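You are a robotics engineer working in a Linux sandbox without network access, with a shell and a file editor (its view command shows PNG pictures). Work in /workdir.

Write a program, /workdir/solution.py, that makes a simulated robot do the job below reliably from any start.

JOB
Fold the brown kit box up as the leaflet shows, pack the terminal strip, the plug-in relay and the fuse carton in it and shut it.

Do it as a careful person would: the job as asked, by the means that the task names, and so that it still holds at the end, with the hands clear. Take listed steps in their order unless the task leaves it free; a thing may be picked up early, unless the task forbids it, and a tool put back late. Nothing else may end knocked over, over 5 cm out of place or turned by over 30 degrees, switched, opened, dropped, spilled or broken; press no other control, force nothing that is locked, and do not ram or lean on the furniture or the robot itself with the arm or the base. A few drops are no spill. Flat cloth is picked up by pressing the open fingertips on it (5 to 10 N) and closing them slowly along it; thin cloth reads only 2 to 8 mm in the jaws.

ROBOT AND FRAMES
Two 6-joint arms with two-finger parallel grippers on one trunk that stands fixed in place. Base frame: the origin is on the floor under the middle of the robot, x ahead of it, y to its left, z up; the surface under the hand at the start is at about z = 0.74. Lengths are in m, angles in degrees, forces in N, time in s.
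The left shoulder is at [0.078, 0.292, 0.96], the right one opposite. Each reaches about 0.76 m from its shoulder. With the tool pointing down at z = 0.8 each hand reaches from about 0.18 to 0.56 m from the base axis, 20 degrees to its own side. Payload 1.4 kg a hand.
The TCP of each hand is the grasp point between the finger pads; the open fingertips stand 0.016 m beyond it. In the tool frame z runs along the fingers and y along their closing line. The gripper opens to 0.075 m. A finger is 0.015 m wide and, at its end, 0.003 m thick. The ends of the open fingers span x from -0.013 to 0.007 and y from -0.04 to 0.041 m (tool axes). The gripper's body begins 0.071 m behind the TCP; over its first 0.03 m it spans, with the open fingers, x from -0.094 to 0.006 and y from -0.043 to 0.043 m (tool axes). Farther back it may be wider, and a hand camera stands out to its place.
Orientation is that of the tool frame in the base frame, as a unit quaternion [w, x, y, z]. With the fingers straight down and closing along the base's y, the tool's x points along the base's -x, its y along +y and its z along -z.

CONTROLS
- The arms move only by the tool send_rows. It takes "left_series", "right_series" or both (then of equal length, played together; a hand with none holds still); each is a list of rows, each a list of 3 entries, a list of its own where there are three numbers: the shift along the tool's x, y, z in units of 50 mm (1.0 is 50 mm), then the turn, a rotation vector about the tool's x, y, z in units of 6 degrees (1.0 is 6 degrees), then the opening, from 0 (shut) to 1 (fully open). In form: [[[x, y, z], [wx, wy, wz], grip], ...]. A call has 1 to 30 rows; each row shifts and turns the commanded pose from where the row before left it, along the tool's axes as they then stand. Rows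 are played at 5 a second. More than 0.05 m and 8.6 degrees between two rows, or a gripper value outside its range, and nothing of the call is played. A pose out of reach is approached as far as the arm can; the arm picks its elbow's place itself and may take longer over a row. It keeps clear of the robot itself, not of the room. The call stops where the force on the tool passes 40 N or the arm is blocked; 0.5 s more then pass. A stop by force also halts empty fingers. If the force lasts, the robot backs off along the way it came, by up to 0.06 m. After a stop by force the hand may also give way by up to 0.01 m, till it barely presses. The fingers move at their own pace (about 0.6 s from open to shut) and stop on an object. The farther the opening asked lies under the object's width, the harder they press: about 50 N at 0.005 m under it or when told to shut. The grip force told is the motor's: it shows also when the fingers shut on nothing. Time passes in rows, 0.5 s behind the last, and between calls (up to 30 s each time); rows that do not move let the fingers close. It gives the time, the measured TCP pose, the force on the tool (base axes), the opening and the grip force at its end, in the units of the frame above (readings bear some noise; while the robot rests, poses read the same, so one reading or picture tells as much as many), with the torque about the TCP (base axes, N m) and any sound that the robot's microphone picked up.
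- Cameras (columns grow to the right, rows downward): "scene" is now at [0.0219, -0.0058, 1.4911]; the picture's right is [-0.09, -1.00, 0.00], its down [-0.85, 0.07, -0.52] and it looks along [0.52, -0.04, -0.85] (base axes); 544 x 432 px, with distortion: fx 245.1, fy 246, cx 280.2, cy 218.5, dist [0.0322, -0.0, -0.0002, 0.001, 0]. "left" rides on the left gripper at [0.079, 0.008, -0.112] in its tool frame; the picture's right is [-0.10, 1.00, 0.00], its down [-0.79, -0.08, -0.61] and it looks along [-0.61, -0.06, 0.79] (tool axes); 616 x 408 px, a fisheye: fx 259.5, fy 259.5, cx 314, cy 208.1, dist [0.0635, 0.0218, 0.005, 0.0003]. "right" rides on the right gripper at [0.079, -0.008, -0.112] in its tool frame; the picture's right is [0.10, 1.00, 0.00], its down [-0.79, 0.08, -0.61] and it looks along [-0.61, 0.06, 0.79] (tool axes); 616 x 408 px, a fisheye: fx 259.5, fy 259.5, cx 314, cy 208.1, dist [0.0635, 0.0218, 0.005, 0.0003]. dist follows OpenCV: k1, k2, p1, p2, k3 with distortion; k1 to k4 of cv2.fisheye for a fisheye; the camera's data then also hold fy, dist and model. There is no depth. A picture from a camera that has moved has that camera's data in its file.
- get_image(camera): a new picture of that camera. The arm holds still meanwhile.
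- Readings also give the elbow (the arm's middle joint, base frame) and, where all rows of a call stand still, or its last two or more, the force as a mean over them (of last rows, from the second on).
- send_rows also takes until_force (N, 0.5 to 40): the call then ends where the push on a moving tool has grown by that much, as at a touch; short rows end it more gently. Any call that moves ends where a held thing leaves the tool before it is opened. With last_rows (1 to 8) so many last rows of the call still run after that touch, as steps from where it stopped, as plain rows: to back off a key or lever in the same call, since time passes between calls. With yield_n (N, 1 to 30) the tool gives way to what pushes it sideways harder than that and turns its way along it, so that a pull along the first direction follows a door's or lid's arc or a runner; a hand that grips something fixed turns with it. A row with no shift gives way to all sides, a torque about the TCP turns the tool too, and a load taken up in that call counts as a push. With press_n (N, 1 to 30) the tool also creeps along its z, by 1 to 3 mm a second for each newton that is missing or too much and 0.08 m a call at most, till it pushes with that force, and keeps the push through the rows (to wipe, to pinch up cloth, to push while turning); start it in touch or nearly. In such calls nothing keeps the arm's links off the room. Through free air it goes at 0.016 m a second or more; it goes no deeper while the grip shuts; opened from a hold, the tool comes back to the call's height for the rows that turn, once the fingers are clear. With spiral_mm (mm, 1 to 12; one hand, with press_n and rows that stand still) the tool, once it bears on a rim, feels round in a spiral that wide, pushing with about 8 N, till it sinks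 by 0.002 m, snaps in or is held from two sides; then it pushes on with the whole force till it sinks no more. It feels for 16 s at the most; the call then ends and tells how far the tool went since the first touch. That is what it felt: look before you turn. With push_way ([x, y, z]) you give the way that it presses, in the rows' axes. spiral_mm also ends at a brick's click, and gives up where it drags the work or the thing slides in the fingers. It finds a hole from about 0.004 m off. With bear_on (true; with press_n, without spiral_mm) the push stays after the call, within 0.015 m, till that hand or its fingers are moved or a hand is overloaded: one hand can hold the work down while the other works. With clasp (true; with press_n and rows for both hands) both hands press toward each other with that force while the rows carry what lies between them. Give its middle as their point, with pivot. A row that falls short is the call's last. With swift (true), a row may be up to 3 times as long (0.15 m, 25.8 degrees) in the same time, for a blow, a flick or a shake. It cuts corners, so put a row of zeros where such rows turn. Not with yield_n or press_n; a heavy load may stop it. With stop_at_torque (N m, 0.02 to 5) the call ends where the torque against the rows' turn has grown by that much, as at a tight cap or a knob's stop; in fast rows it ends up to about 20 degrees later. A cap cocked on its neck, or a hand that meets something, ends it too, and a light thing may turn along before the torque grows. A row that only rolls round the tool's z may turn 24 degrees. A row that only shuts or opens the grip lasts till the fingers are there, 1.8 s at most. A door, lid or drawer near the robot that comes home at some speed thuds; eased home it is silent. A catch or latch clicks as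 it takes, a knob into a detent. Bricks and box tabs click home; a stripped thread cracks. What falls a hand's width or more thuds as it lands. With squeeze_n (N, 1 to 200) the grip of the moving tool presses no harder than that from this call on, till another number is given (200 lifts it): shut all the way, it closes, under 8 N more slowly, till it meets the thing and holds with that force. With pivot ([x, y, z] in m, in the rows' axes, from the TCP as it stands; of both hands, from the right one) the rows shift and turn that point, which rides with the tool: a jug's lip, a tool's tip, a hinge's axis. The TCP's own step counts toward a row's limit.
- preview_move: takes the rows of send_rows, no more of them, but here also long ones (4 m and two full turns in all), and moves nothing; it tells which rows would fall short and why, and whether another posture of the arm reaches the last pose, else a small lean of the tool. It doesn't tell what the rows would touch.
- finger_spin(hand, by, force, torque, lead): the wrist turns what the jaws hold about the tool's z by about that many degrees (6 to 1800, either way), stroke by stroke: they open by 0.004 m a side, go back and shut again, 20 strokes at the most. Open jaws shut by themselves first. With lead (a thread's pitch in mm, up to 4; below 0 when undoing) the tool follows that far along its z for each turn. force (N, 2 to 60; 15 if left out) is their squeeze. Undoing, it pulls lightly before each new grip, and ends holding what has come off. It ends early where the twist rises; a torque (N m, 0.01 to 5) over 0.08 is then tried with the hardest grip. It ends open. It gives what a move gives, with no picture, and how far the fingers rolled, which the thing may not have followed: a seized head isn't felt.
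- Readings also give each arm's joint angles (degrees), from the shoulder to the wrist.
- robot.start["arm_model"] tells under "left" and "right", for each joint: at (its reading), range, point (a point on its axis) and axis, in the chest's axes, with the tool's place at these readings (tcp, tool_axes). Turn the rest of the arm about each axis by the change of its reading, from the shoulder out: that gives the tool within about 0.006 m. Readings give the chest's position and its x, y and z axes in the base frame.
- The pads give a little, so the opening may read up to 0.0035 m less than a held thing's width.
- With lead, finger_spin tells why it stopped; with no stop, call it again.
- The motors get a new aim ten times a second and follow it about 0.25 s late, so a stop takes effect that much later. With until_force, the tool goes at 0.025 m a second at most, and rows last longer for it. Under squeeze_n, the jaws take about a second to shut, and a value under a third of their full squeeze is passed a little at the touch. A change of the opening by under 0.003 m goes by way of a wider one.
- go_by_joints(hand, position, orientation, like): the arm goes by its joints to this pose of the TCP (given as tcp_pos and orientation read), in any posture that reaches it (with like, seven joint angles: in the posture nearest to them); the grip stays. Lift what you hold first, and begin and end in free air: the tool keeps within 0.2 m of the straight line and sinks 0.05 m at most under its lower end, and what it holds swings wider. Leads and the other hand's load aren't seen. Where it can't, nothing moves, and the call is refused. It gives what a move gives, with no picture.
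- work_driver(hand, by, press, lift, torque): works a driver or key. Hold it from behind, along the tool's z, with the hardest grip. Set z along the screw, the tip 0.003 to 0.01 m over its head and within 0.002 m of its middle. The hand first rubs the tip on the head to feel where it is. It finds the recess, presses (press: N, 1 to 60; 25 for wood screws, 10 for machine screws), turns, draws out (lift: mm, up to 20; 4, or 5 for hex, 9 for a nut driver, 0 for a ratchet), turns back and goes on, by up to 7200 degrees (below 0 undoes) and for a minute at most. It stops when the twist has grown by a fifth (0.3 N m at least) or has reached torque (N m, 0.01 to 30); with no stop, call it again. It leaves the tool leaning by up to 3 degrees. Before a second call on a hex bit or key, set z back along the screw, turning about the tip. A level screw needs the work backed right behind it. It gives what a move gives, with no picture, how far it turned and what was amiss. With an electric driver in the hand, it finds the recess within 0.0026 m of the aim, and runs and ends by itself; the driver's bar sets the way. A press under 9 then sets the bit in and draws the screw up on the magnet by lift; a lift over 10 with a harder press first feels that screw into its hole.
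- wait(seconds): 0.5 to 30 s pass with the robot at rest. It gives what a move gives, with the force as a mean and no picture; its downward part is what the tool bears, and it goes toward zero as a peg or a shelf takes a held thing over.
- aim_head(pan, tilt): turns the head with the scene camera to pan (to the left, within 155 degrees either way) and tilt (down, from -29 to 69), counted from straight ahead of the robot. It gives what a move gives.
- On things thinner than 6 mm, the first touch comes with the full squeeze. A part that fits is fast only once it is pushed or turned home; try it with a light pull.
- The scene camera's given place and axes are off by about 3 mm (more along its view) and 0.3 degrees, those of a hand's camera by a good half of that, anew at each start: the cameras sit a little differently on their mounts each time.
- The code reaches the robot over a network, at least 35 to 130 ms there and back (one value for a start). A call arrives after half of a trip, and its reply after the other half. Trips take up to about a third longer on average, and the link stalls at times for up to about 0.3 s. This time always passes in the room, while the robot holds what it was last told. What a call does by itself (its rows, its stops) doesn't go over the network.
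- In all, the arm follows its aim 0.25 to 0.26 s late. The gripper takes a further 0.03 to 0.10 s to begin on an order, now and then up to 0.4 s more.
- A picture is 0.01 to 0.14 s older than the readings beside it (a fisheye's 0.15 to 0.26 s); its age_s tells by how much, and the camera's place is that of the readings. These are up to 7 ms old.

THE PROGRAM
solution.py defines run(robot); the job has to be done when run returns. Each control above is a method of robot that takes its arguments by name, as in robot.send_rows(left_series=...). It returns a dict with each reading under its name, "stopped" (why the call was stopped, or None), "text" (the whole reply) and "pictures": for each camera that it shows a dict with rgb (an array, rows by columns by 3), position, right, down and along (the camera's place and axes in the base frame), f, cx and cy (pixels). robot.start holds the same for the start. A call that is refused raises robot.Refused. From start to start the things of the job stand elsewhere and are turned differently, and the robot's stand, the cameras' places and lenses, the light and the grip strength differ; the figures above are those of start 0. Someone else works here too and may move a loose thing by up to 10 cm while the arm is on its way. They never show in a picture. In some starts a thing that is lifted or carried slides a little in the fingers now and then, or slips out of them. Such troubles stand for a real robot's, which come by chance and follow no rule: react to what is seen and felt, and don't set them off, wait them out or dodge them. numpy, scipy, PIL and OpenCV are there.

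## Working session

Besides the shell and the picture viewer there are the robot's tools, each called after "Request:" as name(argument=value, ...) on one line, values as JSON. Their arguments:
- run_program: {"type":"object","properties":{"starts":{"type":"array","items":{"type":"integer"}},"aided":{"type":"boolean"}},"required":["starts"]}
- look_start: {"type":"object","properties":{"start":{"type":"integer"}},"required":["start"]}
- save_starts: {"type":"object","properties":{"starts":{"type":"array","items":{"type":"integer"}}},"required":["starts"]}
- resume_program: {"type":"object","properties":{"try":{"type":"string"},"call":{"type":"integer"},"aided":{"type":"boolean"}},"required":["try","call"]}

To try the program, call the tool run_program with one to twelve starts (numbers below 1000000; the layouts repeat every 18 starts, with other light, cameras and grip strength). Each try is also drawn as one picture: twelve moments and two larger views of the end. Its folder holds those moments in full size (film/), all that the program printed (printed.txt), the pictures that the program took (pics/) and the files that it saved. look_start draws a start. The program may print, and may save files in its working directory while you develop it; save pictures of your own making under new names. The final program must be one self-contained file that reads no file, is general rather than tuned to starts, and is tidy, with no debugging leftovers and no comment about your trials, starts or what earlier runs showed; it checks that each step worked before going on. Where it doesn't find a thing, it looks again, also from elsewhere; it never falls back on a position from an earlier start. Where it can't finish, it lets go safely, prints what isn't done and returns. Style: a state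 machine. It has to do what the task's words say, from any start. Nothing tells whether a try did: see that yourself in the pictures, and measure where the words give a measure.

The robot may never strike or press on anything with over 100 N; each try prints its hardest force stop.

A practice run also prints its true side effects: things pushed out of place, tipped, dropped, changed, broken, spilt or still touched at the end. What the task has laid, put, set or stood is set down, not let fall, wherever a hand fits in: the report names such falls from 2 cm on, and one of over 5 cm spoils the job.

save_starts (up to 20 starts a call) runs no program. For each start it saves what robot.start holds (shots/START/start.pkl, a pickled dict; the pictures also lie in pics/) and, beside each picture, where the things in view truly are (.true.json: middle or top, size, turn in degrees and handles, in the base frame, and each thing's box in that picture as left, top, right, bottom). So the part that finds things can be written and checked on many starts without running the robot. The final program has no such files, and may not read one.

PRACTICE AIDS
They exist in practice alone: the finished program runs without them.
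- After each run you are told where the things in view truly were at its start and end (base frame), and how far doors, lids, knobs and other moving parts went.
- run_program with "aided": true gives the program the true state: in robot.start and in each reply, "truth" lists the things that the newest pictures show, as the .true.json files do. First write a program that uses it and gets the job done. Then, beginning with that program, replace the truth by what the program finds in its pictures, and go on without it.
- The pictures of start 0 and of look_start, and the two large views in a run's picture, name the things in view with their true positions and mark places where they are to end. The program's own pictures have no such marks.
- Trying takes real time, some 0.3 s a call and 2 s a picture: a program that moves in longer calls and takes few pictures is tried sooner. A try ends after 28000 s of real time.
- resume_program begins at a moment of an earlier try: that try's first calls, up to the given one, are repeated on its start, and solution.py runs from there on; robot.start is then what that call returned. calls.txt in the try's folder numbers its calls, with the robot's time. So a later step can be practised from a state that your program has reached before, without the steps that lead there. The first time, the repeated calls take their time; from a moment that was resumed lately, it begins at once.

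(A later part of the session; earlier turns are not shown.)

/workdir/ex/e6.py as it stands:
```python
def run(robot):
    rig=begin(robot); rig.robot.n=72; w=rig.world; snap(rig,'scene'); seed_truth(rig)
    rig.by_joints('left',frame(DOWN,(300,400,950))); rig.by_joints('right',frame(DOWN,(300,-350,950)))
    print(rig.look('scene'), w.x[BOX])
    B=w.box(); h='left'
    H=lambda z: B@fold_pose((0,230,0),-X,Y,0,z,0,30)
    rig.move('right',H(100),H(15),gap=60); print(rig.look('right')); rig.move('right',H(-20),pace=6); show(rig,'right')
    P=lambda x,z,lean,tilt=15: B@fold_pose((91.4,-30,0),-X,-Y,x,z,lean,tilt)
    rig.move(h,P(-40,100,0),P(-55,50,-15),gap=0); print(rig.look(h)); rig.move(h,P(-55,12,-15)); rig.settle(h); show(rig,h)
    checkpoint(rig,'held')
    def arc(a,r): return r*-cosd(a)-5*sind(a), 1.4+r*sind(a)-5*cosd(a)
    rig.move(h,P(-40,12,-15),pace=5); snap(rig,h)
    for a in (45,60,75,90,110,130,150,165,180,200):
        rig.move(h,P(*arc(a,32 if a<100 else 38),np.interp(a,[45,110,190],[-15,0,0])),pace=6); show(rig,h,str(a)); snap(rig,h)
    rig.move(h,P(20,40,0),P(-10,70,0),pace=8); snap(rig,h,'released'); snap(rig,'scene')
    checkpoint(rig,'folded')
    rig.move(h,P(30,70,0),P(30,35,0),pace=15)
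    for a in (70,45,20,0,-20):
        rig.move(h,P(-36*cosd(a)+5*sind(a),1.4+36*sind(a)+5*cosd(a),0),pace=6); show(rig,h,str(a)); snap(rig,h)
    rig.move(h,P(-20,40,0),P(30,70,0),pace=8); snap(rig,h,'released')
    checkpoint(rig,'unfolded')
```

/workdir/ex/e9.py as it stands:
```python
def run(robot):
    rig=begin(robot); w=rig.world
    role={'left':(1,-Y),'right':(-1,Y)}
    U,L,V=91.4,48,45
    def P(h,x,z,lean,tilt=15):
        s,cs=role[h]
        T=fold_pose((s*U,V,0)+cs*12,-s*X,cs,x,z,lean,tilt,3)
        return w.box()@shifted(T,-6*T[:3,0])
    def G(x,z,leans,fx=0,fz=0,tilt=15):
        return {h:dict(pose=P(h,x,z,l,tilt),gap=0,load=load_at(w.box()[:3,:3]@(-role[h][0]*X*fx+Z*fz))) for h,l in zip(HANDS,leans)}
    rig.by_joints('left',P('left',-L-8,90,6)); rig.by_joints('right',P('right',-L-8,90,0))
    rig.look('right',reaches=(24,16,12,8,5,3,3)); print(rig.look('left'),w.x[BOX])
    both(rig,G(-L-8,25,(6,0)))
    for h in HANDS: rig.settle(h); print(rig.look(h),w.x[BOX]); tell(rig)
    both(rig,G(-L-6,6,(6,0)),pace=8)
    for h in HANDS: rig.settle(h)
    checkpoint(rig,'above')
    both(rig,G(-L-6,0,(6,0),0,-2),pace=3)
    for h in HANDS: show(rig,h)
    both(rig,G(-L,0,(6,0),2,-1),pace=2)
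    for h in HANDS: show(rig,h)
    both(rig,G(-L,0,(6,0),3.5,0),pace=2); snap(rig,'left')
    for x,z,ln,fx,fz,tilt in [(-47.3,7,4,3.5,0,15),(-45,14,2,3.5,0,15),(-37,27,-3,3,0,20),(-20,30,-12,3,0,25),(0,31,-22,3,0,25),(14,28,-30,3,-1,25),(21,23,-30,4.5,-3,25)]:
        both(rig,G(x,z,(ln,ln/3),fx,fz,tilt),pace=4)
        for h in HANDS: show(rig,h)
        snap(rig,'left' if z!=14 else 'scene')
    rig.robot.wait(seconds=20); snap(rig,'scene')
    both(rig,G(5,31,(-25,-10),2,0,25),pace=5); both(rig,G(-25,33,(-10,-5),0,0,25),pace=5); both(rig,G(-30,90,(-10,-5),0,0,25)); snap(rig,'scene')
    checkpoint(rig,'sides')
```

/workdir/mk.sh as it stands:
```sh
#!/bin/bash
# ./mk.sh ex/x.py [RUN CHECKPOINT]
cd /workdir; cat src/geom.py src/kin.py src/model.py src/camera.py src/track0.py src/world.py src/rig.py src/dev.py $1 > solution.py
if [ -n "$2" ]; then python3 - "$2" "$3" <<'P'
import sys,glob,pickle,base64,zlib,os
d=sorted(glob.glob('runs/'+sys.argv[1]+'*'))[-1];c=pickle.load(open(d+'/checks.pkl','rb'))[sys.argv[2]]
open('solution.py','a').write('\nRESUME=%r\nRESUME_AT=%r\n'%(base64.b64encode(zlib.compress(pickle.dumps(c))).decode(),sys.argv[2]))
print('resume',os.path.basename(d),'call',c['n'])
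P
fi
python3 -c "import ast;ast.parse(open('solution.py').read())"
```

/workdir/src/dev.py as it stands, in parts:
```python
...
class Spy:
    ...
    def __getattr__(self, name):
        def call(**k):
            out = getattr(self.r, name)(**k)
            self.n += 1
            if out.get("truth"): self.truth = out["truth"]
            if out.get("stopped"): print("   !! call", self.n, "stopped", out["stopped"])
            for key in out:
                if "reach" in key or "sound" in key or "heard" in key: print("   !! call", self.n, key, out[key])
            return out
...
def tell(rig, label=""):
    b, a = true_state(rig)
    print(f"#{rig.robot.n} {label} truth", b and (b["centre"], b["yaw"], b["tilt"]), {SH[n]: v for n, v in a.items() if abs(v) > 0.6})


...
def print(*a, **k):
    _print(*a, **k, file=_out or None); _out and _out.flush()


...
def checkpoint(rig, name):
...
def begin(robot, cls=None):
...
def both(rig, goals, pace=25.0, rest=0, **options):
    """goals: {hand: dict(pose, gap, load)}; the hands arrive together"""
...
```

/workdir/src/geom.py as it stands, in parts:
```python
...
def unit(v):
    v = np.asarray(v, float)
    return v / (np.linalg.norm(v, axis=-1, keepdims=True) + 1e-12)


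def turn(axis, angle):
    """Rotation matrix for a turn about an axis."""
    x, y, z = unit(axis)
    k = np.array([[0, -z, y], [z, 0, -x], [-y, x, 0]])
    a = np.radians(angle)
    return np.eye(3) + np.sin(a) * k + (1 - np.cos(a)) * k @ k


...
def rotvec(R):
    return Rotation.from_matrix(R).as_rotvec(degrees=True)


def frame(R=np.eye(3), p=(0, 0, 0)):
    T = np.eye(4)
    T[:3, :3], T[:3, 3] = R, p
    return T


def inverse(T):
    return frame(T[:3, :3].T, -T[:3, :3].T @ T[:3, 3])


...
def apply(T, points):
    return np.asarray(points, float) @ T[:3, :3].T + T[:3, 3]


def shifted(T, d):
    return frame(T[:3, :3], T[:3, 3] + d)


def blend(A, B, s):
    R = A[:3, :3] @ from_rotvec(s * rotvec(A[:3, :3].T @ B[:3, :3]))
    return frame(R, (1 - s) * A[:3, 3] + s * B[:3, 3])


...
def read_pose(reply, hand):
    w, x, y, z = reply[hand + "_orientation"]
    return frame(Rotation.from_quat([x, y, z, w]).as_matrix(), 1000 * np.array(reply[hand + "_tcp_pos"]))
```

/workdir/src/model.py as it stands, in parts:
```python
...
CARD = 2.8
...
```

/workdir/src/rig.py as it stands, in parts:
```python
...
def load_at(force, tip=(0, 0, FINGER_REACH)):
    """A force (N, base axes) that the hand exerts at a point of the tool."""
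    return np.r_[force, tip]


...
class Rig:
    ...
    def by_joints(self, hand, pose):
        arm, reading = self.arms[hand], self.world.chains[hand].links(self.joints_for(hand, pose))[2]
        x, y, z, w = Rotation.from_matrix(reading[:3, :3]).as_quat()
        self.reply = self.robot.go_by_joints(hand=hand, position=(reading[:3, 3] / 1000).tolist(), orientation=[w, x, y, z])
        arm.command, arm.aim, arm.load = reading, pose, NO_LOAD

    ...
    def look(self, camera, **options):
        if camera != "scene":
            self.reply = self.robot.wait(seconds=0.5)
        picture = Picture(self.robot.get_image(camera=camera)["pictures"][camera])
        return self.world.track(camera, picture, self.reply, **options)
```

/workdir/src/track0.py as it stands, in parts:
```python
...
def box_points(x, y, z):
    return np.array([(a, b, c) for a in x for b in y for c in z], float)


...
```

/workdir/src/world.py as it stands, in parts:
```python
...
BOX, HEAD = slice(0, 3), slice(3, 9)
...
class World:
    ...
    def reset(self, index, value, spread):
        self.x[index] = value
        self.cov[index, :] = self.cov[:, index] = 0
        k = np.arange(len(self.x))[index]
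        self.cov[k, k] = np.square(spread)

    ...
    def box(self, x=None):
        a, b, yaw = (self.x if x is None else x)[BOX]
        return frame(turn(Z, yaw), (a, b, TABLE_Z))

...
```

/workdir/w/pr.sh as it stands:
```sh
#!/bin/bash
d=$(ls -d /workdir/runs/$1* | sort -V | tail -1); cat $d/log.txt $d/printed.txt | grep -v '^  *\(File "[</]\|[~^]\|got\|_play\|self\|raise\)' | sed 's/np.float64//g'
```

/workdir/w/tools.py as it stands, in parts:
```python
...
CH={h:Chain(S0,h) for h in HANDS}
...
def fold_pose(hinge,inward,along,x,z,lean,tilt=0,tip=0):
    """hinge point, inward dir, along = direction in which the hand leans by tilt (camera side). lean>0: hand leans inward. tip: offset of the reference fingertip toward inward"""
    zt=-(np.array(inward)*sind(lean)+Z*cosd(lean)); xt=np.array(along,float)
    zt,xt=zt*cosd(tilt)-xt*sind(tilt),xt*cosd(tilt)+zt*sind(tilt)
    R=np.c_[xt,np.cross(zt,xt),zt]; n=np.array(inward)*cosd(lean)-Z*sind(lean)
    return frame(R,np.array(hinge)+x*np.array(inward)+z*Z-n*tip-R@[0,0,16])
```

Request:
resume_program(try="014_start1", call=6, aided=true)

```text
start 1: the program crashed; ended at 15 s after 7 calls; force stops 0; side effects: none; picture: runs/022_start1/film.png
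truly, at the start (base frame, m): brown kit box middle [0.376, 0.073, 0.741], turned -179.0 degrees; terminal strip middle [0.473, 0.29, 0.75], turned 171.0 degrees; brown kit box inside top [0.376, 0.071, 0.743], turned -179.0 degrees; plug-in relay middle [0.428, 0.355, 0.75], turned -50.0 degrees; fuse carton middle [0.4, -0.413, 0.75], turned -79.0 degrees; brown kit box right back ear middle [0.263, -0.035, 0.741], turned to 0.0 degrees (shut 90.0, open 0.0); brown kit box right lid wing middle [0.275, -0.139, 0.741], turned to 0.0 degrees (shut 90.0, open 0.0); brown kit box back wall middle [0.378, -0.033, 0.741], turned to -0.0 degrees (shut 90.0, open 0.0); brown kit box lid middle [0.38, -0.134, 0.741], turned to 0.0 degrees (shut 90.0, open 0.0); brown kit box right side middle [0.26, 0.07, 0.741], turned to 0.0 degrees (shut 90.0, open 0.0); brown kit box lid flap middle [0.382, -0.23, 0.741], turned to 0.0 degrees (shut 90.0, open 0.0); brown kit box left lid wing middle [0.486, -0.134, 0.741], turned to 0.0 degrees (shut 90.0, open 0.0); brown kit box left back ear middle [0.493, -0.03, 0.741], turned to 0.0 degrees (shut 90.0, open 0.0); brown kit box right front ear middle [0.258, 0.178, 0.741], turned to -0.0 degrees (shut 90.0, open 0.0); brown kit box left side middle [0.491, 0.075, 0.741], turned to 0.0 degrees (shut 90.0, open 0.0); brown kit box front wall middle [0.373, 0.178, 0.741], turned to -0.0 degrees (shut 90.0, open 0.0)
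truly, at the end (base frame, m): brown kit box middle [0.376, 0.073, 0.741], turned -179.0 degrees; terminal strip middle [0.473, 0.29, 0.75], turned 171.0 degrees; brown kit box inside top [0.376, 0.071, 0.743], turned -179.0 degrees; fuse carton middle [0.4, -0.413, 0.75], turned -79.0 degrees; brown kit box left back ear middle [0.493, -0.03, 0.741], turned to 0.0 degrees (shut 90.0, open 0.0); brown kit box right side middle [0.26, 0.07, 0.741], turned to 0.0 degrees (shut 90.0, open 0.0); brown kit box left side middle [0.491, 0.075, 0.741], turned to 0.0 degrees (shut 90.0, open 0.0); brown kit box right back ear middle [0.263, -0.035, 0.741], turned to 0.0 degrees (shut 90.0, open 0.0); brown kit box back wall middle [0.378, -0.033, 0.741], turned to -0.0 degrees (shut 90.0, open 0.0); brown kit box left lid wing middle [0.486, -0.134, 0.741], turned to 0.0 degrees (shut 90.0, open 0.0); leaflet middle [0.673, 0.026, 0.873], turned -86.0 degrees; brown kit box right front ear middle [0.258, 0.178, 0.741], turned to -0.0 degrees (shut 90.0, open 0.0); brown kit box left front ear middle [0.489, 0.183, 0.741], turned to -0.0 degrees (shut 90.0, open 0.0); brown kit box right lid wing middle [0.275, -0.139, 0.741], turned to 0.0 degrees (shut 90.0, open 0.0); brown kit box lid middle [0.38, -0.134, 0.741], turned to 0.0 degrees (shut 90.0, open 0.0); brown kit box front wall middle [0.373, 0.178, 0.741], turned to -0.0 degrees (shut 90.0, open 0.0)
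truly, parts that move: brown kit box right back ear turns from 90 (shut) to 0 (open) degrees: 0 at the start, 0 to 0 on the way, 0 at the end; brown kit box right lid wing turns from 90 (shut) to 0 (open) degrees: 0 at the start, 0 to 0 on the way, 0 at the end; brown kit box back wall turns from 90 (shut) to 0 (open) degrees: -0 at the start, -0 to -0 on the way, -0 at the end; brown kit box lid turns from 90 (shut) to 0 (open) degrees: 0 at the start, 0 to 0 on the way, 0 at the end; brown kit box right side turns from 90 (shut) to 0 (open) degrees: 0 at the start, 0 to 0 on the way, 0 at the end; brown kit box lid flap turns from 90 (shut) to 0 (open) degrees: 0 at the start, 0 to 0 on the way, 0 at the end; brown kit box left lid wing turns from 90 (shut) to 0 (open) degrees: 0 at the start, 0 to 0 on the way, 0 at the end; brown kit box left back ear turns from 90 (shut) to 0 (open) degrees: 0 at the start, 0 to 0 on the way, 0 at the end
Traceback (most recent call last):
  File "solution.py", line 754, in run
    both(rig,G(-L-8,25,(6,0)))
    ~~~~^^^^^^^^^^^^^^^^^^^^^^
  File "solution.py", line 734, in both
    rig.play(paths, rest, **options)
    ~~~~~~~~^^^^^^^^^^^^^^^^^^^^^^^^
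  File "solution.py", line 686, in _logged
    _play(self, paths, *a, **k)
    ~~~~~^^^^^^^^^^^^^^^^^^^^^^
  File "solution.py", line 576, in play
    raise Hindered(self.reply["stopped"] or "a pose is out of reach")
<run_path>.Hindered: a pose is out of reach
```

```bash
cd /workdir; w/pr.sh | cut -c1-250
```

```text
((1.0), 133) [ 375.9   73.6 -178.5]
   !! call 13 left hand out of reach, approached as far as the arm can row 2 (row 2: the arm would meet the robot's body; short by 0.008 m and 0.0 degrees)
Traceback (most recent call last):
  File "solution.py", line 754, in run
    both(rig,G(-L-8,25,(6,0)))
  File "solution.py", line 734, in both
    rig.play(paths, rest, **options)
  File "solution.py", line 686, in _logged
  File "solution.py", line 576, in play
<run_path>.Hindered: a pose is out of reach
```

```bash
cd /workdir; cat > w/p3.py <<'E'
exec(open('/workdir/w/tools.py').read())
import re
from scipy.optimize import least_squares
D_=pickle.load(open('/workdir/runs/021_start1/probe.pkl','rb'))
ch=CH['left']
bd=[];free=[];hit=[]
for k,A,M,t in D_:
    if k!='body':continue
    m=re.search(r"row 2 \(row 2: the arm would meet the robot's body; short by ([\d.]+) m and ([\d.]+)",t)
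    if m and 'row 1' not in t and float(m[2])<1: bd.append(shifted(A,[1000*float(m[1]),0,0]));hit.append(A)
    elif t.startswith('every'): free.append(A)
bd=np.array(bd);free=np.array(free);hit=np.array(hit)
def parts(Ts,p):
    C=np.array([[p[3],p[4],p[5]],[p[7],p[8],p[9]],[p[7],-p[8],p[9]],[-44,0,p[11]],[-44,0,-166],[p[14],0,p[15]]]);r=np.array([p[6],p[10],p[10],p[12],p[13],p[16]])
    P=np.einsum('nij,kj->nki',Ts[:,:3,:3],C)+Ts[:,None,:3,3]
    d=np.stack([P[...,0]-p[0],P[...,2]-p[1],p[2]-P[...,2]],-1)
    return np.linalg.norm(np.maximum(d,0),axis=2)+np.minimum(d.max(2),0)-r
dist=lambda Ts,p:parts(Ts,p).min(1)
p0=np.array([150,890,780, 88,8,-116,30, -50,25,-85,35, -120,45, 40, -10,-30,25.])
rng=np.random.default_rng(0);best=None
for i in range(25):
    f=lambda p:np.r_[dist(bd,p),np.minimum(dist(free,p),0),np.maximum(dist(hit,p),0),(p-p0)*.02,(p[0]-150)]
    r=least_squares(f,p0+rng.normal(0,12,len(p0)),loss='soft_l1',f_scale=2)
    if best is None or r.cost<best.cost:best=r
p=best.x;print(p,best.cost);print(np.sort(dist(bd,p)));print(np.bincount(parts(bd,p).argmin(1)));print(np.sort(dist(free,p))[:8])
B=frame(turn(Z,181),(376,73,740))
for lean in (-5,6,15):
  for tilt in (0,15,30): print(lean,tilt,parts(np.array([B@fold_pose((91.4,33,0),-X,-Y,-56,z,lean,tilt,3) for z in (0,25,90)]),p).min(1))
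E
python3 w/p3.py
```

```text
[ 148.   852.7  785.    90.3    5.7 -120.4   27.2  142.7   67.1   17.   -30.9 -119.1   50.8   38.9  -37.4  -50.5   85.4] 560.1825163266201
[-22.1 -16.4 -10.9 -10.6  -9.6  -8.1  -7.7  -7.4  -6.4  -6.   -4.5  -3.9  -3.9  -2.9  -2.6  -2.6  -2.5  -2.1  -1.9  -1.9  -1.6  -1.6  -1.5  -1.2  -1.   -0.9  -0.8  -0.5  -0.4  -0.4  -0.3  -0.3  -0.2
  -0.2  -0.1  -0.1  -0.1  -0.    0.2   0.2   0.3   0.3   0.4   0.5   0.6   0.7   1.    1.1   1.1   1.1   1.1   1.2   1.3   1.3   1.6   1.9   2.    2.5   2.5   2.8   2.9   3.5   3.6   3.7   3.9   4.1
   4.4   4.7   4.9   5.2   5.4   7.3   7.7   7.8   8.6  10.5  13.4  18.6  21.1  21.2]
[23  0 11  0  0 46]
[-13.   -8.7  -5.2  -2.8  -2.4  -2.2  -1.8  -1.1]
-5 0 [-12.4 -12.4  -0.5]
-5 15 [-13.3 -13.3   2.7]
-5 30 [-13.9 -13.9   3.7]
6 0 [ 0.4  0.4 10.9]
6 15 [ 0.9  0.9 14.9]
6 30 [ 0.8  0.8 16. ]
15 0 [10.8 10.8 19.7]
15 15 [12.4 12.4 24.2]
15 30 [12.6 12.6 25.5]
```

```bash
cd /workdir; cat w/top.py | head -40; python3 - <<'E'
import json,glob
P=json.load(open('w/poses.json'))
for i in range(18):
    T={}
    for f in glob.glob(f'shots/{i}/pics/*.true.json'):
        d=json.load(open(f))
        for t in (d if isinstance(d,list) else d.get('things',d)): T[t['name']]=t
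    s=lambda n:(lambda t:f"{t['centre'][0]*1000:4.0f} {t['centre'][1]*1000:4.0f} {t['yaw']:4.0f}" if t else '     ---      ')(T.get(n))
    print(i,P[str(i)] if isinstance(P,dict) else P[i],'|',s('leaflet'),T.get('leaflet',{}).get('size'),'|',s('terminal strip'),'|',s('plug-in relay'),'|',s('fuse carton'))
E
```

```text
exec(open('/workdir/w/tools.py').read())
P=json.load(open('w/poses.json'));ims=[]
S=4.0
xs=np.arange(900,50,-S);ys=np.arange(650,-650,-S)
G=np.stack([*np.meshgrid(xs,ys,indexing='ij'),np.full((len(xs),len(ys)),740.)],-1)
px=lambda p:(int((650-p[1])/S),int((900-p[0])/S))
for s in range(18):
    st=pickle.load(open(f'shots/{s}/start.pkl','rb'));p=Picture(st['pictures']['scene'])
    uv=p.pixels(apply(inverse(p.pose),G)).astype(np.float32)
    im=cv2.remap((255*(p.rgb/255)**.7).astype(np.uint8)[...,::-1].copy(),uv[...,0],uv[...,1],cv2.INTER_LINEAR)
    B=frame(turn(Z,P[s][2]),(P[s][0]*1000,P[s][1]*1000,740))
    for n in PANELS: cv2.polylines(im,[np.array([px(apply(B,[*q,0])) for q in PANELS[n][3]])],True,(0,255,255),1)
    seen={}
    for f in glob.glob(f'shots/{s}/pics/*.true.json'):
        d=json.load(open(f))
        for t in (d if isinstance(d,list) else d['things']): seen[t['name']]=t
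    for n,t in seen.items():
        if 'kit box' in n and 'leaf' not in n or 'centre' not in t or 'size' not in t: continue
        T=frame(turn(Z,t['yaw']),np.array(t['centre'])*1000);a,b=np.array(t['size'][:2])*500
        cv2.polylines(im,[np.array([px(apply(T,[i*a,j*b,0])) for i,j in((1,1),(1,-1),(-1,-1),(-1,1))])],True,(0,0,255),1)
    for x in (200,400,600): cv2.circle(im,px((x,0)),2,(0,255,0),-1)
    for y in (300,-300): cv2.circle(im,px((60,y)),3,(0,255,0),-1); cv2.circle(im,px((400,y)),2,(0,255,0),-1)
    cv2.putText(im,str(s),(3,16),0,.6,(255,0,0),2);ims.append(im)
ims+=[ims[0]*0]*2
cv2.imwrite('w/m.png',np.vstack([np.hstack(ims[i:i+4]) for i in range(0,20,4)]))
0 [0.4313, 0.05403, -157.32] |      ---       None |  384  279 -168 |  653  136 -153 |  504 -406  -38
1 [0.37563, 0.07263, -178.75] |      ---       None |  473  290  171 |  428  355  -50 |  400 -413  -79
2 [0.47133, 0.07733, -179.28] |      ---       None |  462  348  107 |  613  302 -148 |  542 -301   33
3 [0.35836, 0.10095, 147.82] |      ---       None |  518  327 -160 |  481  413   36 |  461 -443  -52
4 [0.35017, 0.09161, -26.35] |      ---       None |  462  495  166 |  303  435  138 |  379 -280  147
5 [0.3152, 0.06305, 149.07] |      ---       None |  550   37   86 |  506  215   51 |  416 -265  171
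6 [0.3751, 0.14073, 148.46] |      ---       None |  419  499  -38 |  256  463  -94 |  480 -253   99
7 [0.29676, 0.09765, -179.75] |      ---       None |  465  314   45 |  253  444  -47 |  461 -225 -154
8 [0.49397, 0.10007, -171.94] |      ---       None |  651  350 -111 |  460  376  -83 |  354 -308  109
9 [0.34847, -0.07226, -150.26] |      ---       None |  581  129   85 |  464  182    6 |  357 -458   92
10 [0.31501, 0.09895, 169.83] |      ---       None |  416  386   76 |  239  372   78 |  456 -353 -102
11 [0.44436, 0.13393, -178.51] |      ---       None |  509  439  -33 |  388  418   89 |  631 -232  156
12 [0.31318, -0.00554, 156.99] |      ---       None |  440  286  -85 |  554  158  175 |  408 -381  -53
13 [0.35672, 0.02901, -148.11] |      ---       None |  541  273 -151 |  394  400   94 |  639 -394    8
14 [0.47125, -0.02118, 178.28] |      ---       None |  563  293   98 |  332  194  -84 |  509 -415 -130
15 [0.40661, 0.04285, -146.15] |      ---       None |  661  222   11 |  411  310  -68 |  481 -348   71
16 [0.35393, 0.14707, -175.32] |      ---       None |  551  376  -83 |  451  382    2 |  486 -447   37
17 [0.47425, -0.14256, -25.18] |      ---       None |  617  302  -91 |  534  384  -99 |  627 -397  137
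```

```bash
cd /workdir; python3 w/top.py; ls -la w/m.png
```

```text
-rw-r--r-- 1 agent agent 1867703 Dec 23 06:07 w/m.png
```

View /workdir/w/m.png

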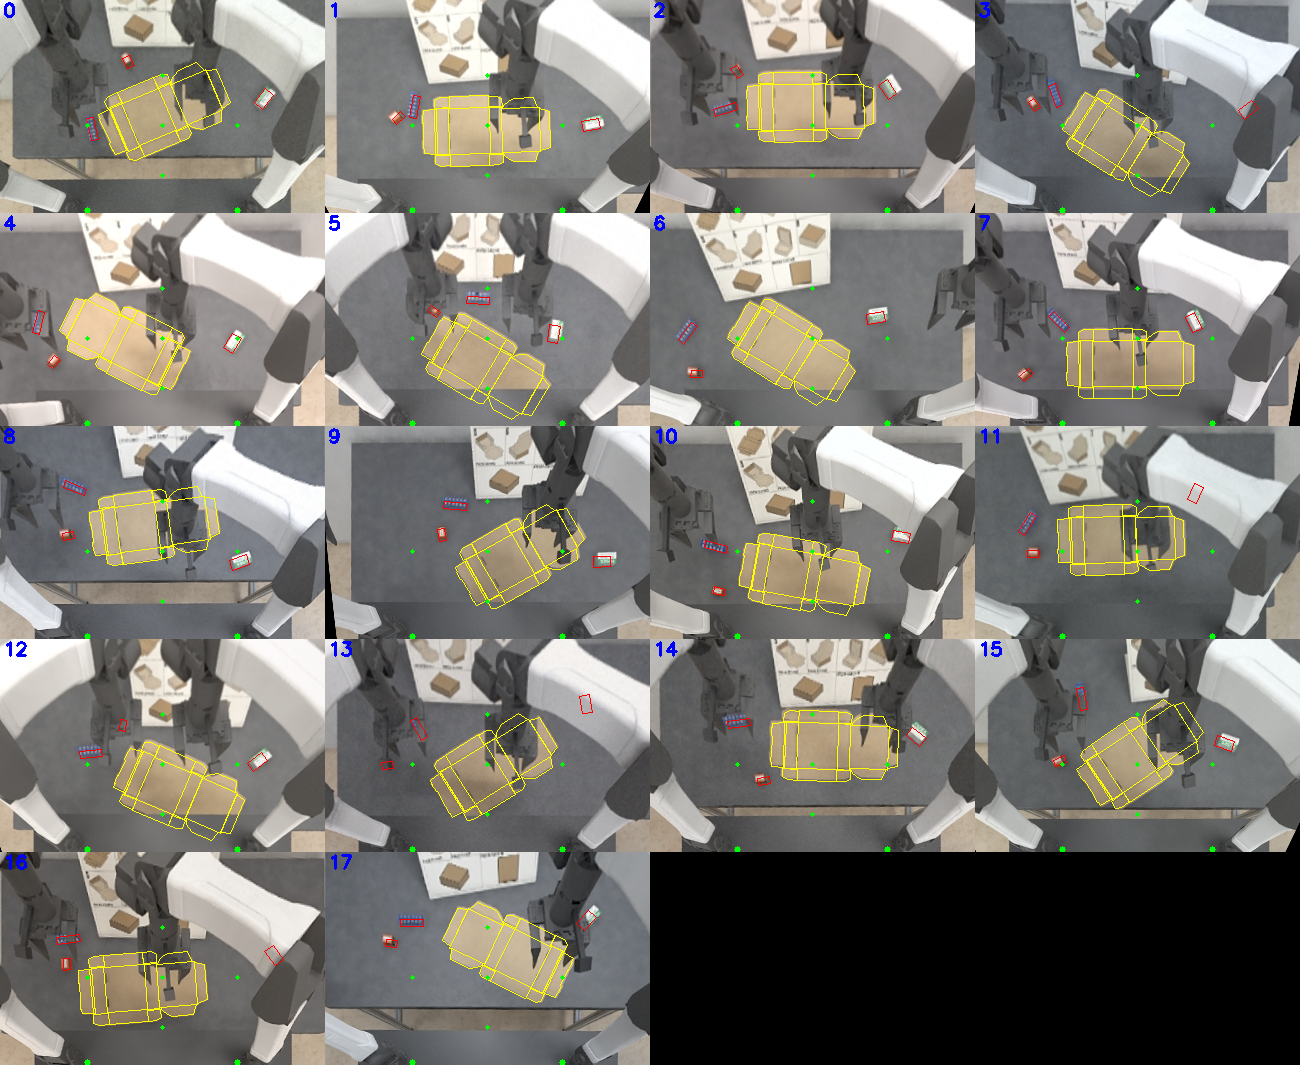

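```bash
cd /workdir; python3 - <<'E'
s=open('ex/e9.py').read()
s=s.replace("""        T=fold_pose((s*U,V,0)+cs*12,-s*X,cs,x,z,lean,tilt,3)
        return w.box()@shifted(T,-6*T[:3,0])
""","""        R=fold_pose((0,0,0),-s*X,cs,0,0,lean,tilt)[:3,:3]@turn(Z,-25 if s>0 else 0)
        C=box_points((-7,6),(-3,3),(16,))@R.T
        return w.box()@frame(R,np.array([s*U,V,0])+cs*12-s*X*(x-(C@(-s*X)).max())+Z*(z-C[:,2].min())-Y*C[:,1].mean())
""")
open('ex/e9.py','w').write(s)
exec(open('w/tools.py').read())
R=frame(turn(Z,180))[:3,:3]@fold_pose((0,0,0),-X,-Y,0,0,6,15)[:3,:3]@turn(Z,-25);print(np.round(R,2))
E
./mk.sh ex/e9.py 014 ready
```

```text
[[-0.4  0.9 -0.1]
 [ 0.9  0.4 -0.3]
 [-0.2 -0.2 -1. ]]
resume 014_start1 call 6
```

Request:
resume_program(try="014_start1", call=6, aided=true)

```text
start 1: the program crashed; ended at 15 s after 7 calls; force stops 0; side effects: none; picture: runs/023_start1/film.png
truly, at the start (base frame, m): brown kit box middle [0.376, 0.073, 0.741], turned -179.0 degrees; terminal strip middle [0.473, 0.29, 0.75], turned 171.0 degrees; brown kit box inside top [0.376, 0.071, 0.743], turned -179.0 degrees; plug-in relay middle [0.428, 0.355, 0.75], turned -50.0 degrees; fuse carton middle [0.4, -0.413, 0.75], turned -79.0 degrees; brown kit box right back ear middle [0.263, -0.035, 0.741], turned to 0.0 degrees (shut 90.0, open 0.0); brown kit box right lid wing middle [0.275, -0.139, 0.741], turned to 0.0 degrees (shut 90.0, open 0.0); brown kit box back wall middle [0.378, -0.033, 0.741], turned to -0.0 degrees (shut 90.0, open 0.0); brown kit box lid middle [0.38, -0.134, 0.741], turned to 0.0 degrees (shut 90.0, open 0.0); brown kit box right side middle [0.26, 0.07, 0.741], turned to 0.0 degrees (shut 90.0, open 0.0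); brown kit box lid flap middle [0.382, -0.23, 0.741], turned to 0.0 degrees (shut 90.0, open 0.0); brown kit box left lid wing middle [0.486, -0.134, 0.741], turned to 0.0 degrees (shut 90.0, open 0.0); brown kit box left back ear middle [0.493, -0.03, 0.741], turned to 0.0 degrees (shut 90.0, open 0.0); brown kit box right front ear middle [0.258, 0.178, 0.741], turned to -0.0 degrees (shut 90.0, open 0.0); brown kit box left side middle [0.491, 0.075, 0.741], turned to 0.0 degrees (shut 90.0, open 0.0); brown kit box front wall middle [0.373, 0.178, 0.741], turned to -0.0 degrees (shut 90.0, open 0.0)
truly, at the end (base frame, m): brown kit box middle [0.376, 0.073, 0.741], turned -179.0 degrees; terminal strip middle [0.473, 0.29, 0.75], turned 171.0 degrees; brown kit box inside top [0.376, 0.071, 0.743], turned -179.0 degrees; fuse carton middle [0.4, -0.413, 0.75], turned -79.0 degrees; brown kit box left back ear middle [0.493, -0.03, 0.741], turned to 0.0 degrees (shut 90.0, open 0.0); brown kit box right side middle [0.26, 0.07, 0.741], turned to 0.0 degrees (shut 90.0, open 0.0); brown kit box left side middle [0.491, 0.075, 0.741], turned to 0.0 degrees (shut 90.0, open 0.0); brown kit box right back ear middle [0.263, -0.035, 0.741], turned to 0.0 degrees (shut 90.0, open 0.0); brown kit box left lid wing middle [0.486, -0.134, 0.741], turned to 0.0 degrees (shut 90.0, open 0.0); brown kit box back wall middle [0.378, -0.033, 0.741], turned to -0.0 degrees (shut 90.0, open 0.0); brown kit box right front ear middle [0.258, 0.178, 0.741], turned to -0.0 degrees (shut 90.0, open 0.0); leaflet middle [0.673, 0.026, 0.873], turned -86.0 degrees; brown kit box left front ear middle [0.489, 0.183, 0.741], turned to -0.0 degrees (shut 90.0, open 0.0); brown kit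 box right lid wing middle [0.275, -0.139, 0.741], turned to 0.0 degrees (shut 90.0, open 0.0); brown kit box lid middle [0.38, -0.134, 0.741], turned to 0.0 degrees (shut 90.0, open 0.0); brown kit box front wall middle [0.373, 0.178, 0.741], turned to -0.0 degrees (shut 90.0, open 0.0)
truly, parts that move: brown kit box right back ear turns from 90 (shut) to 0 (open) degrees: 0 at the start, 0 to 0 on the way, 0 at the end; brown kit box right lid wing turns from 90 (shut) to 0 (open) degrees: 0 at the start, 0 to 0 on the way, 0 at the end; brown kit box back wall turns from 90 (shut) to 0 (open) degrees: -0 at the start, -0 to -0 on the way, -0 at the end; brown kit box lid turns from 90 (shut) to 0 (open) degrees: 0 at the start, 0 to 0 on the way, 0 at the end; brown kit box right side turns from 90 (shut) to 0 (open) degrees: 0 at the start, 0 to 0 on the way, 0 at the end; brown kit box lid flap turns from 90 (shut) to 0 (open) degrees: 0 at the start, 0 to 0 on the way, 0 at the end; brown kit box left lid wing turns from 90 (shut) to 0 (open) degrees: 0 at the start, 0 to 0 on the way, 0 at the end; brown kit box left back ear turns from 90 (shut) to 0 (open) degrees: 0 at the start, 0 to 0 on the way, 0 at the end
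Traceback (most recent call last):
  File "solution.py", line 755, in run
    both(rig,G(-L-8,25,(6,0)))
    ~~~~^^^^^^^^^^^^^^^^^^^^^^
  File "solution.py", line 734, in both
    rig.play(paths, rest, **options)
    ~~~~~~~~^^^^^^^^^^^^^^^^^^^^^^^^
  File "solution.py", line 686, in _logged
    _play(self, paths, *a, **k)
    ~~~~~^^^^^^^^^^^^^^^^^^^^^^
  File "solution.py", line 576, in play
    raise Hindered(self.reply["stopped"] or "a pose is out of reach")
<run_path>.Hindered: a pose is out of reach
```

```bash
cd /workdir; w/pr.sh | cut -c1-250
```

```text
((1.0), 162) [ 375.7   73.3 -178.6]
   !! call 13 left hand out of reach, approached as far as the arm can row 3 (row 3: the arm would meet the robot's body; short by 0.011 m and 0.0 degrees)
Traceback (most recent call last):
  File "solution.py", line 755, in run
    both(rig,G(-L-8,25,(6,0)))
  File "solution.py", line 734, in both
    rig.play(paths, rest, **options)
  File "solution.py", line 686, in _logged
  File "solution.py", line 576, in play
<run_path>.Hindered: a pose is out of reach
```

```bash
cd /workdir; cat >> src/dev.py <<'E'


def guarded(fn):
    def run(robot):
        rig = begin(robot, globals().get("RIG"))
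        try: fn(rig, rig.world)
        except Exception:
            import traceback; print(traceback.format_exc()[-900:])
    return run
E
cat > ex/e10.py <<'E'
def row(A,B):
    s=inverse(A)@B
    return [(s[:3,3]/50).tolist(),(rotvec(s[:3,:3])/6).tolist(),0.0]
@guarded
def run(rig,w):
    cur=read_pose(rig.reply,'left'); out=[]
    for y,z in ((40,742),(-150,742),(40,800)):
      for spin in (0,-30,-60):
        line=[]
        for tilt,lean in ((0,0),(20,0),(20,15),(20,-20),(40,0)):
            R=fold_pose((0,0,0),X,Y,0,0,lean,tilt)[:3,:3]@turn(Z,spin)
            P=lambda x:frame(R,np.array([x,y,z])-16*R[:,2])
            lo,hi,why=160,320,''
            while hi-lo>4:
                m=(lo+hi)/2
                t=rig.robot.preview_move(left_series=[row(cur,P(340)),row(P(340),P(m))])['text']
                if 'row 2:' in t: lo=m; why='B' if 'body' in t else 'j'
                else: hi=m
            line.append(f'{hi:.0f}{why}'); out.append((P(hi),why))
        print(y,z,spin,line)
    pickle.dump(out,open('probe.pkl','wb'))
E
./mk.sh ex/e10.py 014 ready
```

```text
resume 014_start1 call 6
```

Request:
resume_program(try="014_start1", call=6)

```text
start 1: the program ran to its end; ended at 37 s after 270 calls; force stops 0; side effects: none; picture: runs/024_start1/film.png
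truly, at the start (base frame, m): brown kit box middle [0.376, 0.073, 0.741], turned -179.0 degrees; terminal strip middle [0.473, 0.29, 0.75], turned 171.0 degrees; brown kit box inside top [0.376, 0.071, 0.743], turned -179.0 degrees; plug-in relay middle [0.428, 0.355, 0.75], turned -50.0 degrees; fuse carton middle [0.4, -0.413, 0.75], turned -79.0 degrees; brown kit box right back ear middle [0.263, -0.035, 0.741], turned to 0.0 degrees (shut 90.0, open 0.0); brown kit box right lid wing middle [0.275, -0.139, 0.741], turned to 0.0 degrees (shut 90.0, open 0.0); brown kit box back wall middle [0.378, -0.033, 0.741], turned to -0.0 degrees (shut 90.0, open 0.0); brown kit box lid middle [0.38, -0.134, 0.741], turned to 0.0 degrees (shut 90.0, open 0.0); brown kit box right side middle [0.26, 0.07, 0.741], turned to 0.0 degrees (shut 90.0, open 0.0); brown kit box lid flap middle [0.382, -0.23, 0.741], turned to 0.0 degrees (shut 90.0, open 0.0); brown kit box left lid wing middle [0.486, -0.134, 0.741], turned to 0.0 degrees (shut 90.0, open 0.0); brown kit box left back ear middle [0.493, -0.03, 0.741], turned to 0.0 degrees (shut 90.0, open 0.0); brown kit box right front ear middle [0.258, 0.178, 0.741], turned to -0.0 degrees (shut 90.0, open 0.0); brown kit box left side middle [0.491, 0.075, 0.741], turned to 0.0 degrees (shut 90.0, open 0.0); brown kit box front wall middle [0.373, 0.178, 0.741], turned to -0.0 degrees (shut 90.0, open 0.0)
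truly, at the end (base frame, m): brown kit box middle [0.376, 0.073, 0.741], turned -179.0 degrees; terminal strip middle [0.473, 0.29, 0.75], turned 171.0 degrees; brown kit box inside top [0.376, 0.071, 0.743], turned -179.0 degrees; plug-in relay middle [0.428, 0.355, 0.75], turned -50.0 degrees; fuse carton middle [0.4, -0.413, 0.75], turned -79.0 degrees; brown kit box right side middle [0.26, 0.07, 0.741], turned to 0.0 degrees (shut 90.0, open 0.0); brown kit box right front ear middle [0.258, 0.178, 0.741], turned to -0.0 degrees (shut 90.0, open 0.0); brown kit box front wall middle [0.373, 0.178, 0.741], turned to -0.0 degrees (shut 90.0, open 0.0); brown kit box wall top middle [0.373, 0.206, 0.741], turned to -0.0 degrees (shut 90.0, open 0.0); brown kit box right back ear middle [0.263, -0.035, 0.741], turned to 0.0 degrees (shut 90.0, open 0.0); brown kit box inner wall middle [0.372, 0.233, 0.741], turned to 0.0 degrees (shut 90.0, open 0.0); brown kit box back wall middle [0.378, -0.033, 0.741], turned to -0.0 degrees (shut 90.0, open 0.0); brown kit box left side middle [0.491, 0.075, 0.741], turned to 0.0 degrees (shut 90.0, open 0.0); brown kit box left front ear middle [0.489, 0.183, 0.741], turned to -0.0 degrees (shut 90.0, open 0.0); brown kit box lid flap middle [0.382, -0.23, 0.741], turned to 0.0 degrees (shut 90.0, open 0.0); brown kit box right lid wing middle [0.275, -0.139, 0.741], turned to 0.0 degrees (shut 90.0, open 0.0)
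truly, parts that move: brown kit box right back ear turns from 90 (shut) to 0 (open) degrees: 0 at the start, 0 to 0 on the way, 0 at the end; brown kit box right lid wing turns from 90 (shut) to 0 (open) degrees: 0 at the start, 0 to 0 on the way, 0 at the end; brown kit box back wall turns from 90 (shut) to 0 (open) degrees: -0 at the start, -0 to -0 on the way, -0 at the end; brown kit box lid turns from 90 (shut) to 0 (open) degrees: 0 at the start, 0 to 0 on the way, 0 at the end; brown kit box right side turns from 90 (shut) to 0 (open) degrees: 0 at the start, 0 to 0 on the way, 0 at the end; brown kit box lid flap turns from 90 (shut) to 0 (open) degrees: 0 at the start, 0 to 0 on the way, 0 at the end; brown kit box left lid wing turns from 90 (shut) to 0 (open) degrees: 0 at the start, 0 to 0 on the way, 0 at the end; brown kit box left back ear turns from 90 (shut) to 0 (open) degrees: 0 at the start, 0 to 0 on the way, 0 at the end
```

```bash
cd /workdir; w/pr.sh | cut -c1-250
```

```text
   !! call 7 every row is in reach 
   !! call 10 every row is in reach 
   !! call 11 every row is in reach 
   !! call 13 every row is in reach 
   !! call 16 every row is in reach 
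   !! call 17 every row is in reach 
   !! call 19 every row is in reach 
   !! call 21 every row is in reach 
   !! call 22 every row is in reach 
   !! call 23 every row is in reach 
   !! call 26 every row is in reach 
   !! call 27 every row is in reach 
   !! call 30 every row is in reach 
   !! call 31 every row is in reach 
   !! call 34 every row is in reach 
   !! call 35 every row is in reach 
40 742 0 ['225B', '225B', '205B', '258B', '225B']
   !! call 37 every row is in reach 
   !! call 39 every row is in reach 
   !! call 43 every row is in reach 
   !! call 45 every row is in reach 
   !! call 48 every row is in reach 
   !! call 49 every row is in reach 
   !! call 50 every row is in reach 
   !! call 56 every row is in reach 
   !! call 57 every row is in reach 
   !! call 58 every row is in reach 
   !! call 59 every row is in reach 
   !! call 60 every row is in reach 
   !! call 61 every row is in reach 
   !! call 63 every row is in reach 
40 742 -30 ['220B', '218B', '200B', '242B', '220B']
   !! call 67 every row is in reach 
   !! call 68 every row is in reach 
   !! call 72 every row is in reach 
   !! call 74 every row is in reach 
   !! call 75 every row is in reach 
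   !! call 76 every row is in reach 
   !! call 79 every row is in reach 
   !! call 81 every row is in reach 
   !! call 82 every row is in reach 
   !! call 87 every row is in reach 
   !! call 88 every row is in reach 
   !! call 89 every row is in reach 
   !! call 90 every row is in reach 
   !! call 92 every row is in reach 
   !! call 93 every row is in reach 
   !! call 94 every row is in reach 
   !! call 96 every row is in reach 
40 742 -60 ['198B', '250B', '210B', '282B', '248B']
   !! call 103 every row is in reach 
   !! call 106 every row is in reach 
   !! call 108 every row is in reach 
   !! call 109 every row is in reach 
   !! call 111 every row is in reach 
   !! call 112 every row is in reach 
   !! call 114 every row is in reach 
   !! call 116 every row is in reach 
   !! call 118 every row is in reach 
   !! call 119 every row is in reach 
   !! call 120 every row is in reach 
   !! call 121 every row is in reach 
   !! call 124 every row is in reach 
   !! call 126 every row is in reach 
-150 742 0 ['162', '228B', '208B', '262B', '228B']
   !! call 133 every row is in reach 
   !! call 136 every row is in reach 
   !! call 137 every row is in reach 
   !! call 138 every row is in reach 
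   !! call 146 every row is in reach 
   !! call 147 every row is in reach 
   !! call 148 every row is in reach 
   !! call 150 every row is in reach 
   !! call 151 every row is in reach 
   !! call 154 every row is in reach 
   !! call 155 every row is in reach 
   !! call 156 every row is in reach 
-150 742 -30 ['162', '222B', '162', '248B', '222B']
   !! call 164 every row is in reach 
   !! call 165 every row is in reach 
   !! call 167 every row is in reach 
   !! call 168 every row is in reach 
   !! call 177 every row is in reach 
   !! call 178 every row is in reach 
   !! call 179 every row is in reach 
   !! call 182 every row is in reach 
   !! call 183 every row is in reach 
   !! call 184 every row is in reach 
-150 742 -60 ['162', '252B', '162', '285B', '250B']
   !! call 187 every row is in reach 
   !! call 189 every row is in reach 
   !! call 193 every row is in reach 
   !! call 195 every row is in reach 
   !! call 199 every row is in reach 
   !! call 200 every row is in reach 
   !! call 206 every row is in reach 
   !! call 207 every row is in reach 
   !! call 208 every row is in reach 
   !! call 211 every row is in reach 
   !! call 214 every row is in reach 
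   !! call 215 every row is in reach 
40 800 0 ['220B', '220B', '200B', '250B', '225B']
   !! call 217 every row is in reach 
   !! call 219 every row is in reach 
   !! call 221 every row is in reach 
   !! call 223 every row is in reach 
   !! call 225 every row is in reach 
   !! call 227 every row is in reach 
   !! call 228 every row is in reach 
   !! call 229 every row is in reach 
   !! call 230 every row is in reach 
   !! call 236 every row is in reach 
   !! call 237 every row is in reach 
   !! call 238 every row is in reach 
   !! call 239 every row is in reach 
   !! call 240 every row is in reach 
   !! call 241 every row is in reach 
   !! call 243 every row is in reach 
   !! call 245 every row is in reach 
40 800 -30 ['215B', '212B', '200B', '242B', '215B']
   !! call 247 every row is in reach 
   !! call 248 every row is in reach 
   !! call 252 every row is in reach 
   !! call 253 every row is in reach 
   !! call 254 every row is in reach 
   !! call 257 every row is in reach 
   !! call 259 every row is in reach 
   !! call 260 every row is in reach 
   !! call 262 every row is in reach 
   !! call 263 every row is in reach 
   !! call 265 every row is in reach 
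   !! call 267 every row is in reach 
   !! call 271 every row is in reach 
   !! call 275 every row is in reach 
   !! call 276 every row is in reach 
40 800 -60 ['198B', '195B', '185B', '220B', '232B']
```

```bash
cd /workdir; sed -i 's/if "reach" in key or/if "out of reach" in key or/' src/dev.py; cat >> src/dev.py <<'E'


def drag2(rig, goal, N=6):
    w = rig.world
    def G(B, z, F=np.zeros(3), goal=None):
        out = {}
        for h, v, cs in (("left", -105, -Y), ("right", 206, Y)):
            T = B @ fold_pose((0, v, 0), X, cs, 0, z, 0, 10); T = frame(T[:3, :3] @ turn(Z, 35 * cs[1]), T[:3, 3])
            way = 0 if goal is None else unit(apply(goal, [0, v, 0]) - apply(w.box(), [0, v, 0])) * 0.4 * N
            out[h] = dict(pose=T, gap=0, load=load_at(F + way))
        return out
    B = w.box()
    for h, g in G(B, 70).items(): rig.by_joints(h, g["pose"])
    rig.look("right", reaches=(24, 16, 12, 8, 5, 3, 3)); print(rig.look("left"), w.x[BOX]); B = w.box()
    both(rig, G(B, 12)); both(rig, G(B, 2), pace=4); both(rig, G(B, CARD, -N * Z))
    both(rig, G(blend(B, goal, .1), CARD, -N * Z, goal), pace=8); both(rig, G(goal, CARD, -N * Z, goal), pace=8); both(rig, G(goal, CARD)); both(rig, G(goal, 70))
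    w.reset(BOX, [*goal[:2, 3], np.degrees(np.arctan2(goal[1, 0], goal[0, 0]))], [6, 6, 3]); print(rig.look("scene"), w.x[BOX]); tell(rig, "dragged")
E
python3 - <<'E'
s=open('ex/e9.py').read()
s=s.replace("def run(robot):\n    rig=begin(robot); w=rig.world\n","@guarded\ndef run(rig,w):\n    drag2(rig,frame(turn(Z,174),(402,50,740)))\n    drag2(rig,frame(turn(Z,180),(402,50,740))); checkpoint(rig,'station')\n")
s=s.replace("-25 if s>0","-10 if s>0").replace("rig.look('right',reaches=(24,16,12,8,5,3,3))","rig.look('right')")
open('ex/e9.py','w').write(s)
E
./mk.sh ex/e9.py 014 ready
```

```text
resume 014_start1 call 6
```

Request:
resume_program(try="014_start1", call=6, aided=true)

```text
start 1: the program ran to its end; ended at 97 s after 74 calls; force stops 0; side effects: none; picture: runs/025_start1/film.png
truly, at the start (base frame, m): brown kit box middle [0.376, 0.073, 0.741], turned -179.0 degrees; terminal strip middle [0.473, 0.29, 0.75], turned 171.0 degrees; brown kit box inside top [0.376, 0.071, 0.743], turned -179.0 degrees; plug-in relay middle [0.428, 0.355, 0.75], turned -50.0 degrees; fuse carton middle [0.4, -0.413, 0.75], turned -79.0 degrees; brown kit box right back ear middle [0.263, -0.035, 0.741], turned to 0.0 degrees (shut 90.0, open 0.0); brown kit box right lid wing middle [0.275, -0.139, 0.741], turned to 0.0 degrees (shut 90.0, open 0.0); brown kit box back wall middle [0.378, -0.033, 0.741], turned to -0.0 degrees (shut 90.0, open 0.0); brown kit box lid middle [0.38, -0.134, 0.741], turned to 0.0 degrees (shut 90.0, open 0.0); brown kit box right side middle [0.26, 0.07, 0.741], turned to 0.0 degrees (shut 90.0, open 0.0); brown kit box lid flap middle [0.382, -0.23, 0.741], turned to 0.0 degrees (shut 90.0, open 0.0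); brown kit box left lid wing middle [0.486, -0.134, 0.741], turned to 0.0 degrees (shut 90.0, open 0.0); brown kit box left back ear middle [0.493, -0.03, 0.741], turned to 0.0 degrees (shut 90.0, open 0.0); brown kit box right front ear middle [0.258, 0.178, 0.741], turned to -0.0 degrees (shut 90.0, open 0.0); brown kit box left side middle [0.491, 0.075, 0.741], turned to 0.0 degrees (shut 90.0, open 0.0); brown kit box front wall middle [0.373, 0.178, 0.741], turned to -0.0 degrees (shut 90.0, open 0.0)
truly, at the end (base frame, m): brown kit box middle [0.396, 0.054, 0.741], turned 178.0 degrees; terminal strip middle [0.473, 0.29, 0.75], turned 171.0 degrees; brown kit box inside top [0.396, 0.052, 0.743], turned 178.0 degrees; fuse carton middle [0.4, -0.413, 0.75], turned -79.0 degrees; brown kit box left back ear middle [0.508, -0.055, 0.742], turned to 0.1 degrees (shut 90.0, open 0.0); brown kit box right side middle [0.28, 0.057, 0.742], turned to 0.1 degrees (shut 90.0, open 0.0); brown kit box left side middle [0.511, 0.05, 0.742], turned to 0.1 degrees (shut 90.0, open 0.0); brown kit box right back ear middle [0.277, -0.048, 0.742], turned to 0.1 degrees (shut 90.0, open 0.0); brown kit box back wall middle [0.393, -0.052, 0.742], turned to 0.0 degrees (shut 90.0, open 0.0); leaflet middle [0.673, 0.026, 0.873], turned -86.0 degrees; brown kit box left lid wing middle [0.495, -0.159, 0.742], turned to 0.1 degrees (shut 90.0, open 0.0); brown kit box right front ear middle [0.283, 0.164, 0.742], turned to 0.0 degrees (shut 90.0, open 0.0); brown kit box left front ear middle [0.514, 0.158, 0.742], turned to 0.0 degrees (shut 90.0, open 0.0); brown kit box lid middle [0.39, -0.153, 0.742], turned to -0.0 degrees (shut 90.0, open 0.0); brown kit box right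 lid wing middle [0.285, -0.153, 0.742], turned to 0.2 degrees (shut 90.0, open 0.0); brown kit box front wall middle [0.399, 0.159, 0.741], turned to -0.0 degrees (shut 90.0, open 0.0)
truly, parts that move: brown kit box right back ear turns from 90 (shut) to 0 (open) degrees: 0 at the start, 0 to 0.1 on the way, 0.1 at the end; brown kit box right lid wing turns from 90 (shut) to 0 (open) degrees: 0 at the start, 0 to 0.2 on the way, 0.2 at the end; brown kit box back wall turns from 90 (shut) to 0 (open) degrees: -0 at the start, -0.1 to -0 on the way, 0 at the end; brown kit box lid turns from 90 (shut) to 0 (open) degrees: 0 at the start, 0 to 0 on the way, -0 at the end; brown kit box right side turns from 90 (shut) to 0 (open) degrees: 0 at the start, 0 to 0.1 on the way, 0.1 at the end; brown kit box lid flap turns from 90 (shut) to 0 (open) degrees: 0 at the start, 0 to 0.1 on the way, 0.1 at the end; brown kit box left lid wing turns from 90 (shut) to 0 (open) degrees: 0 at the start, 0 to 0.1 on the way, 0.1 at the end; brown kit box left back ear turns from 90 (shut) to 0 (open) degrees: 0 at the start, 0 to 0.1 on the way, 0.1 at the end
```

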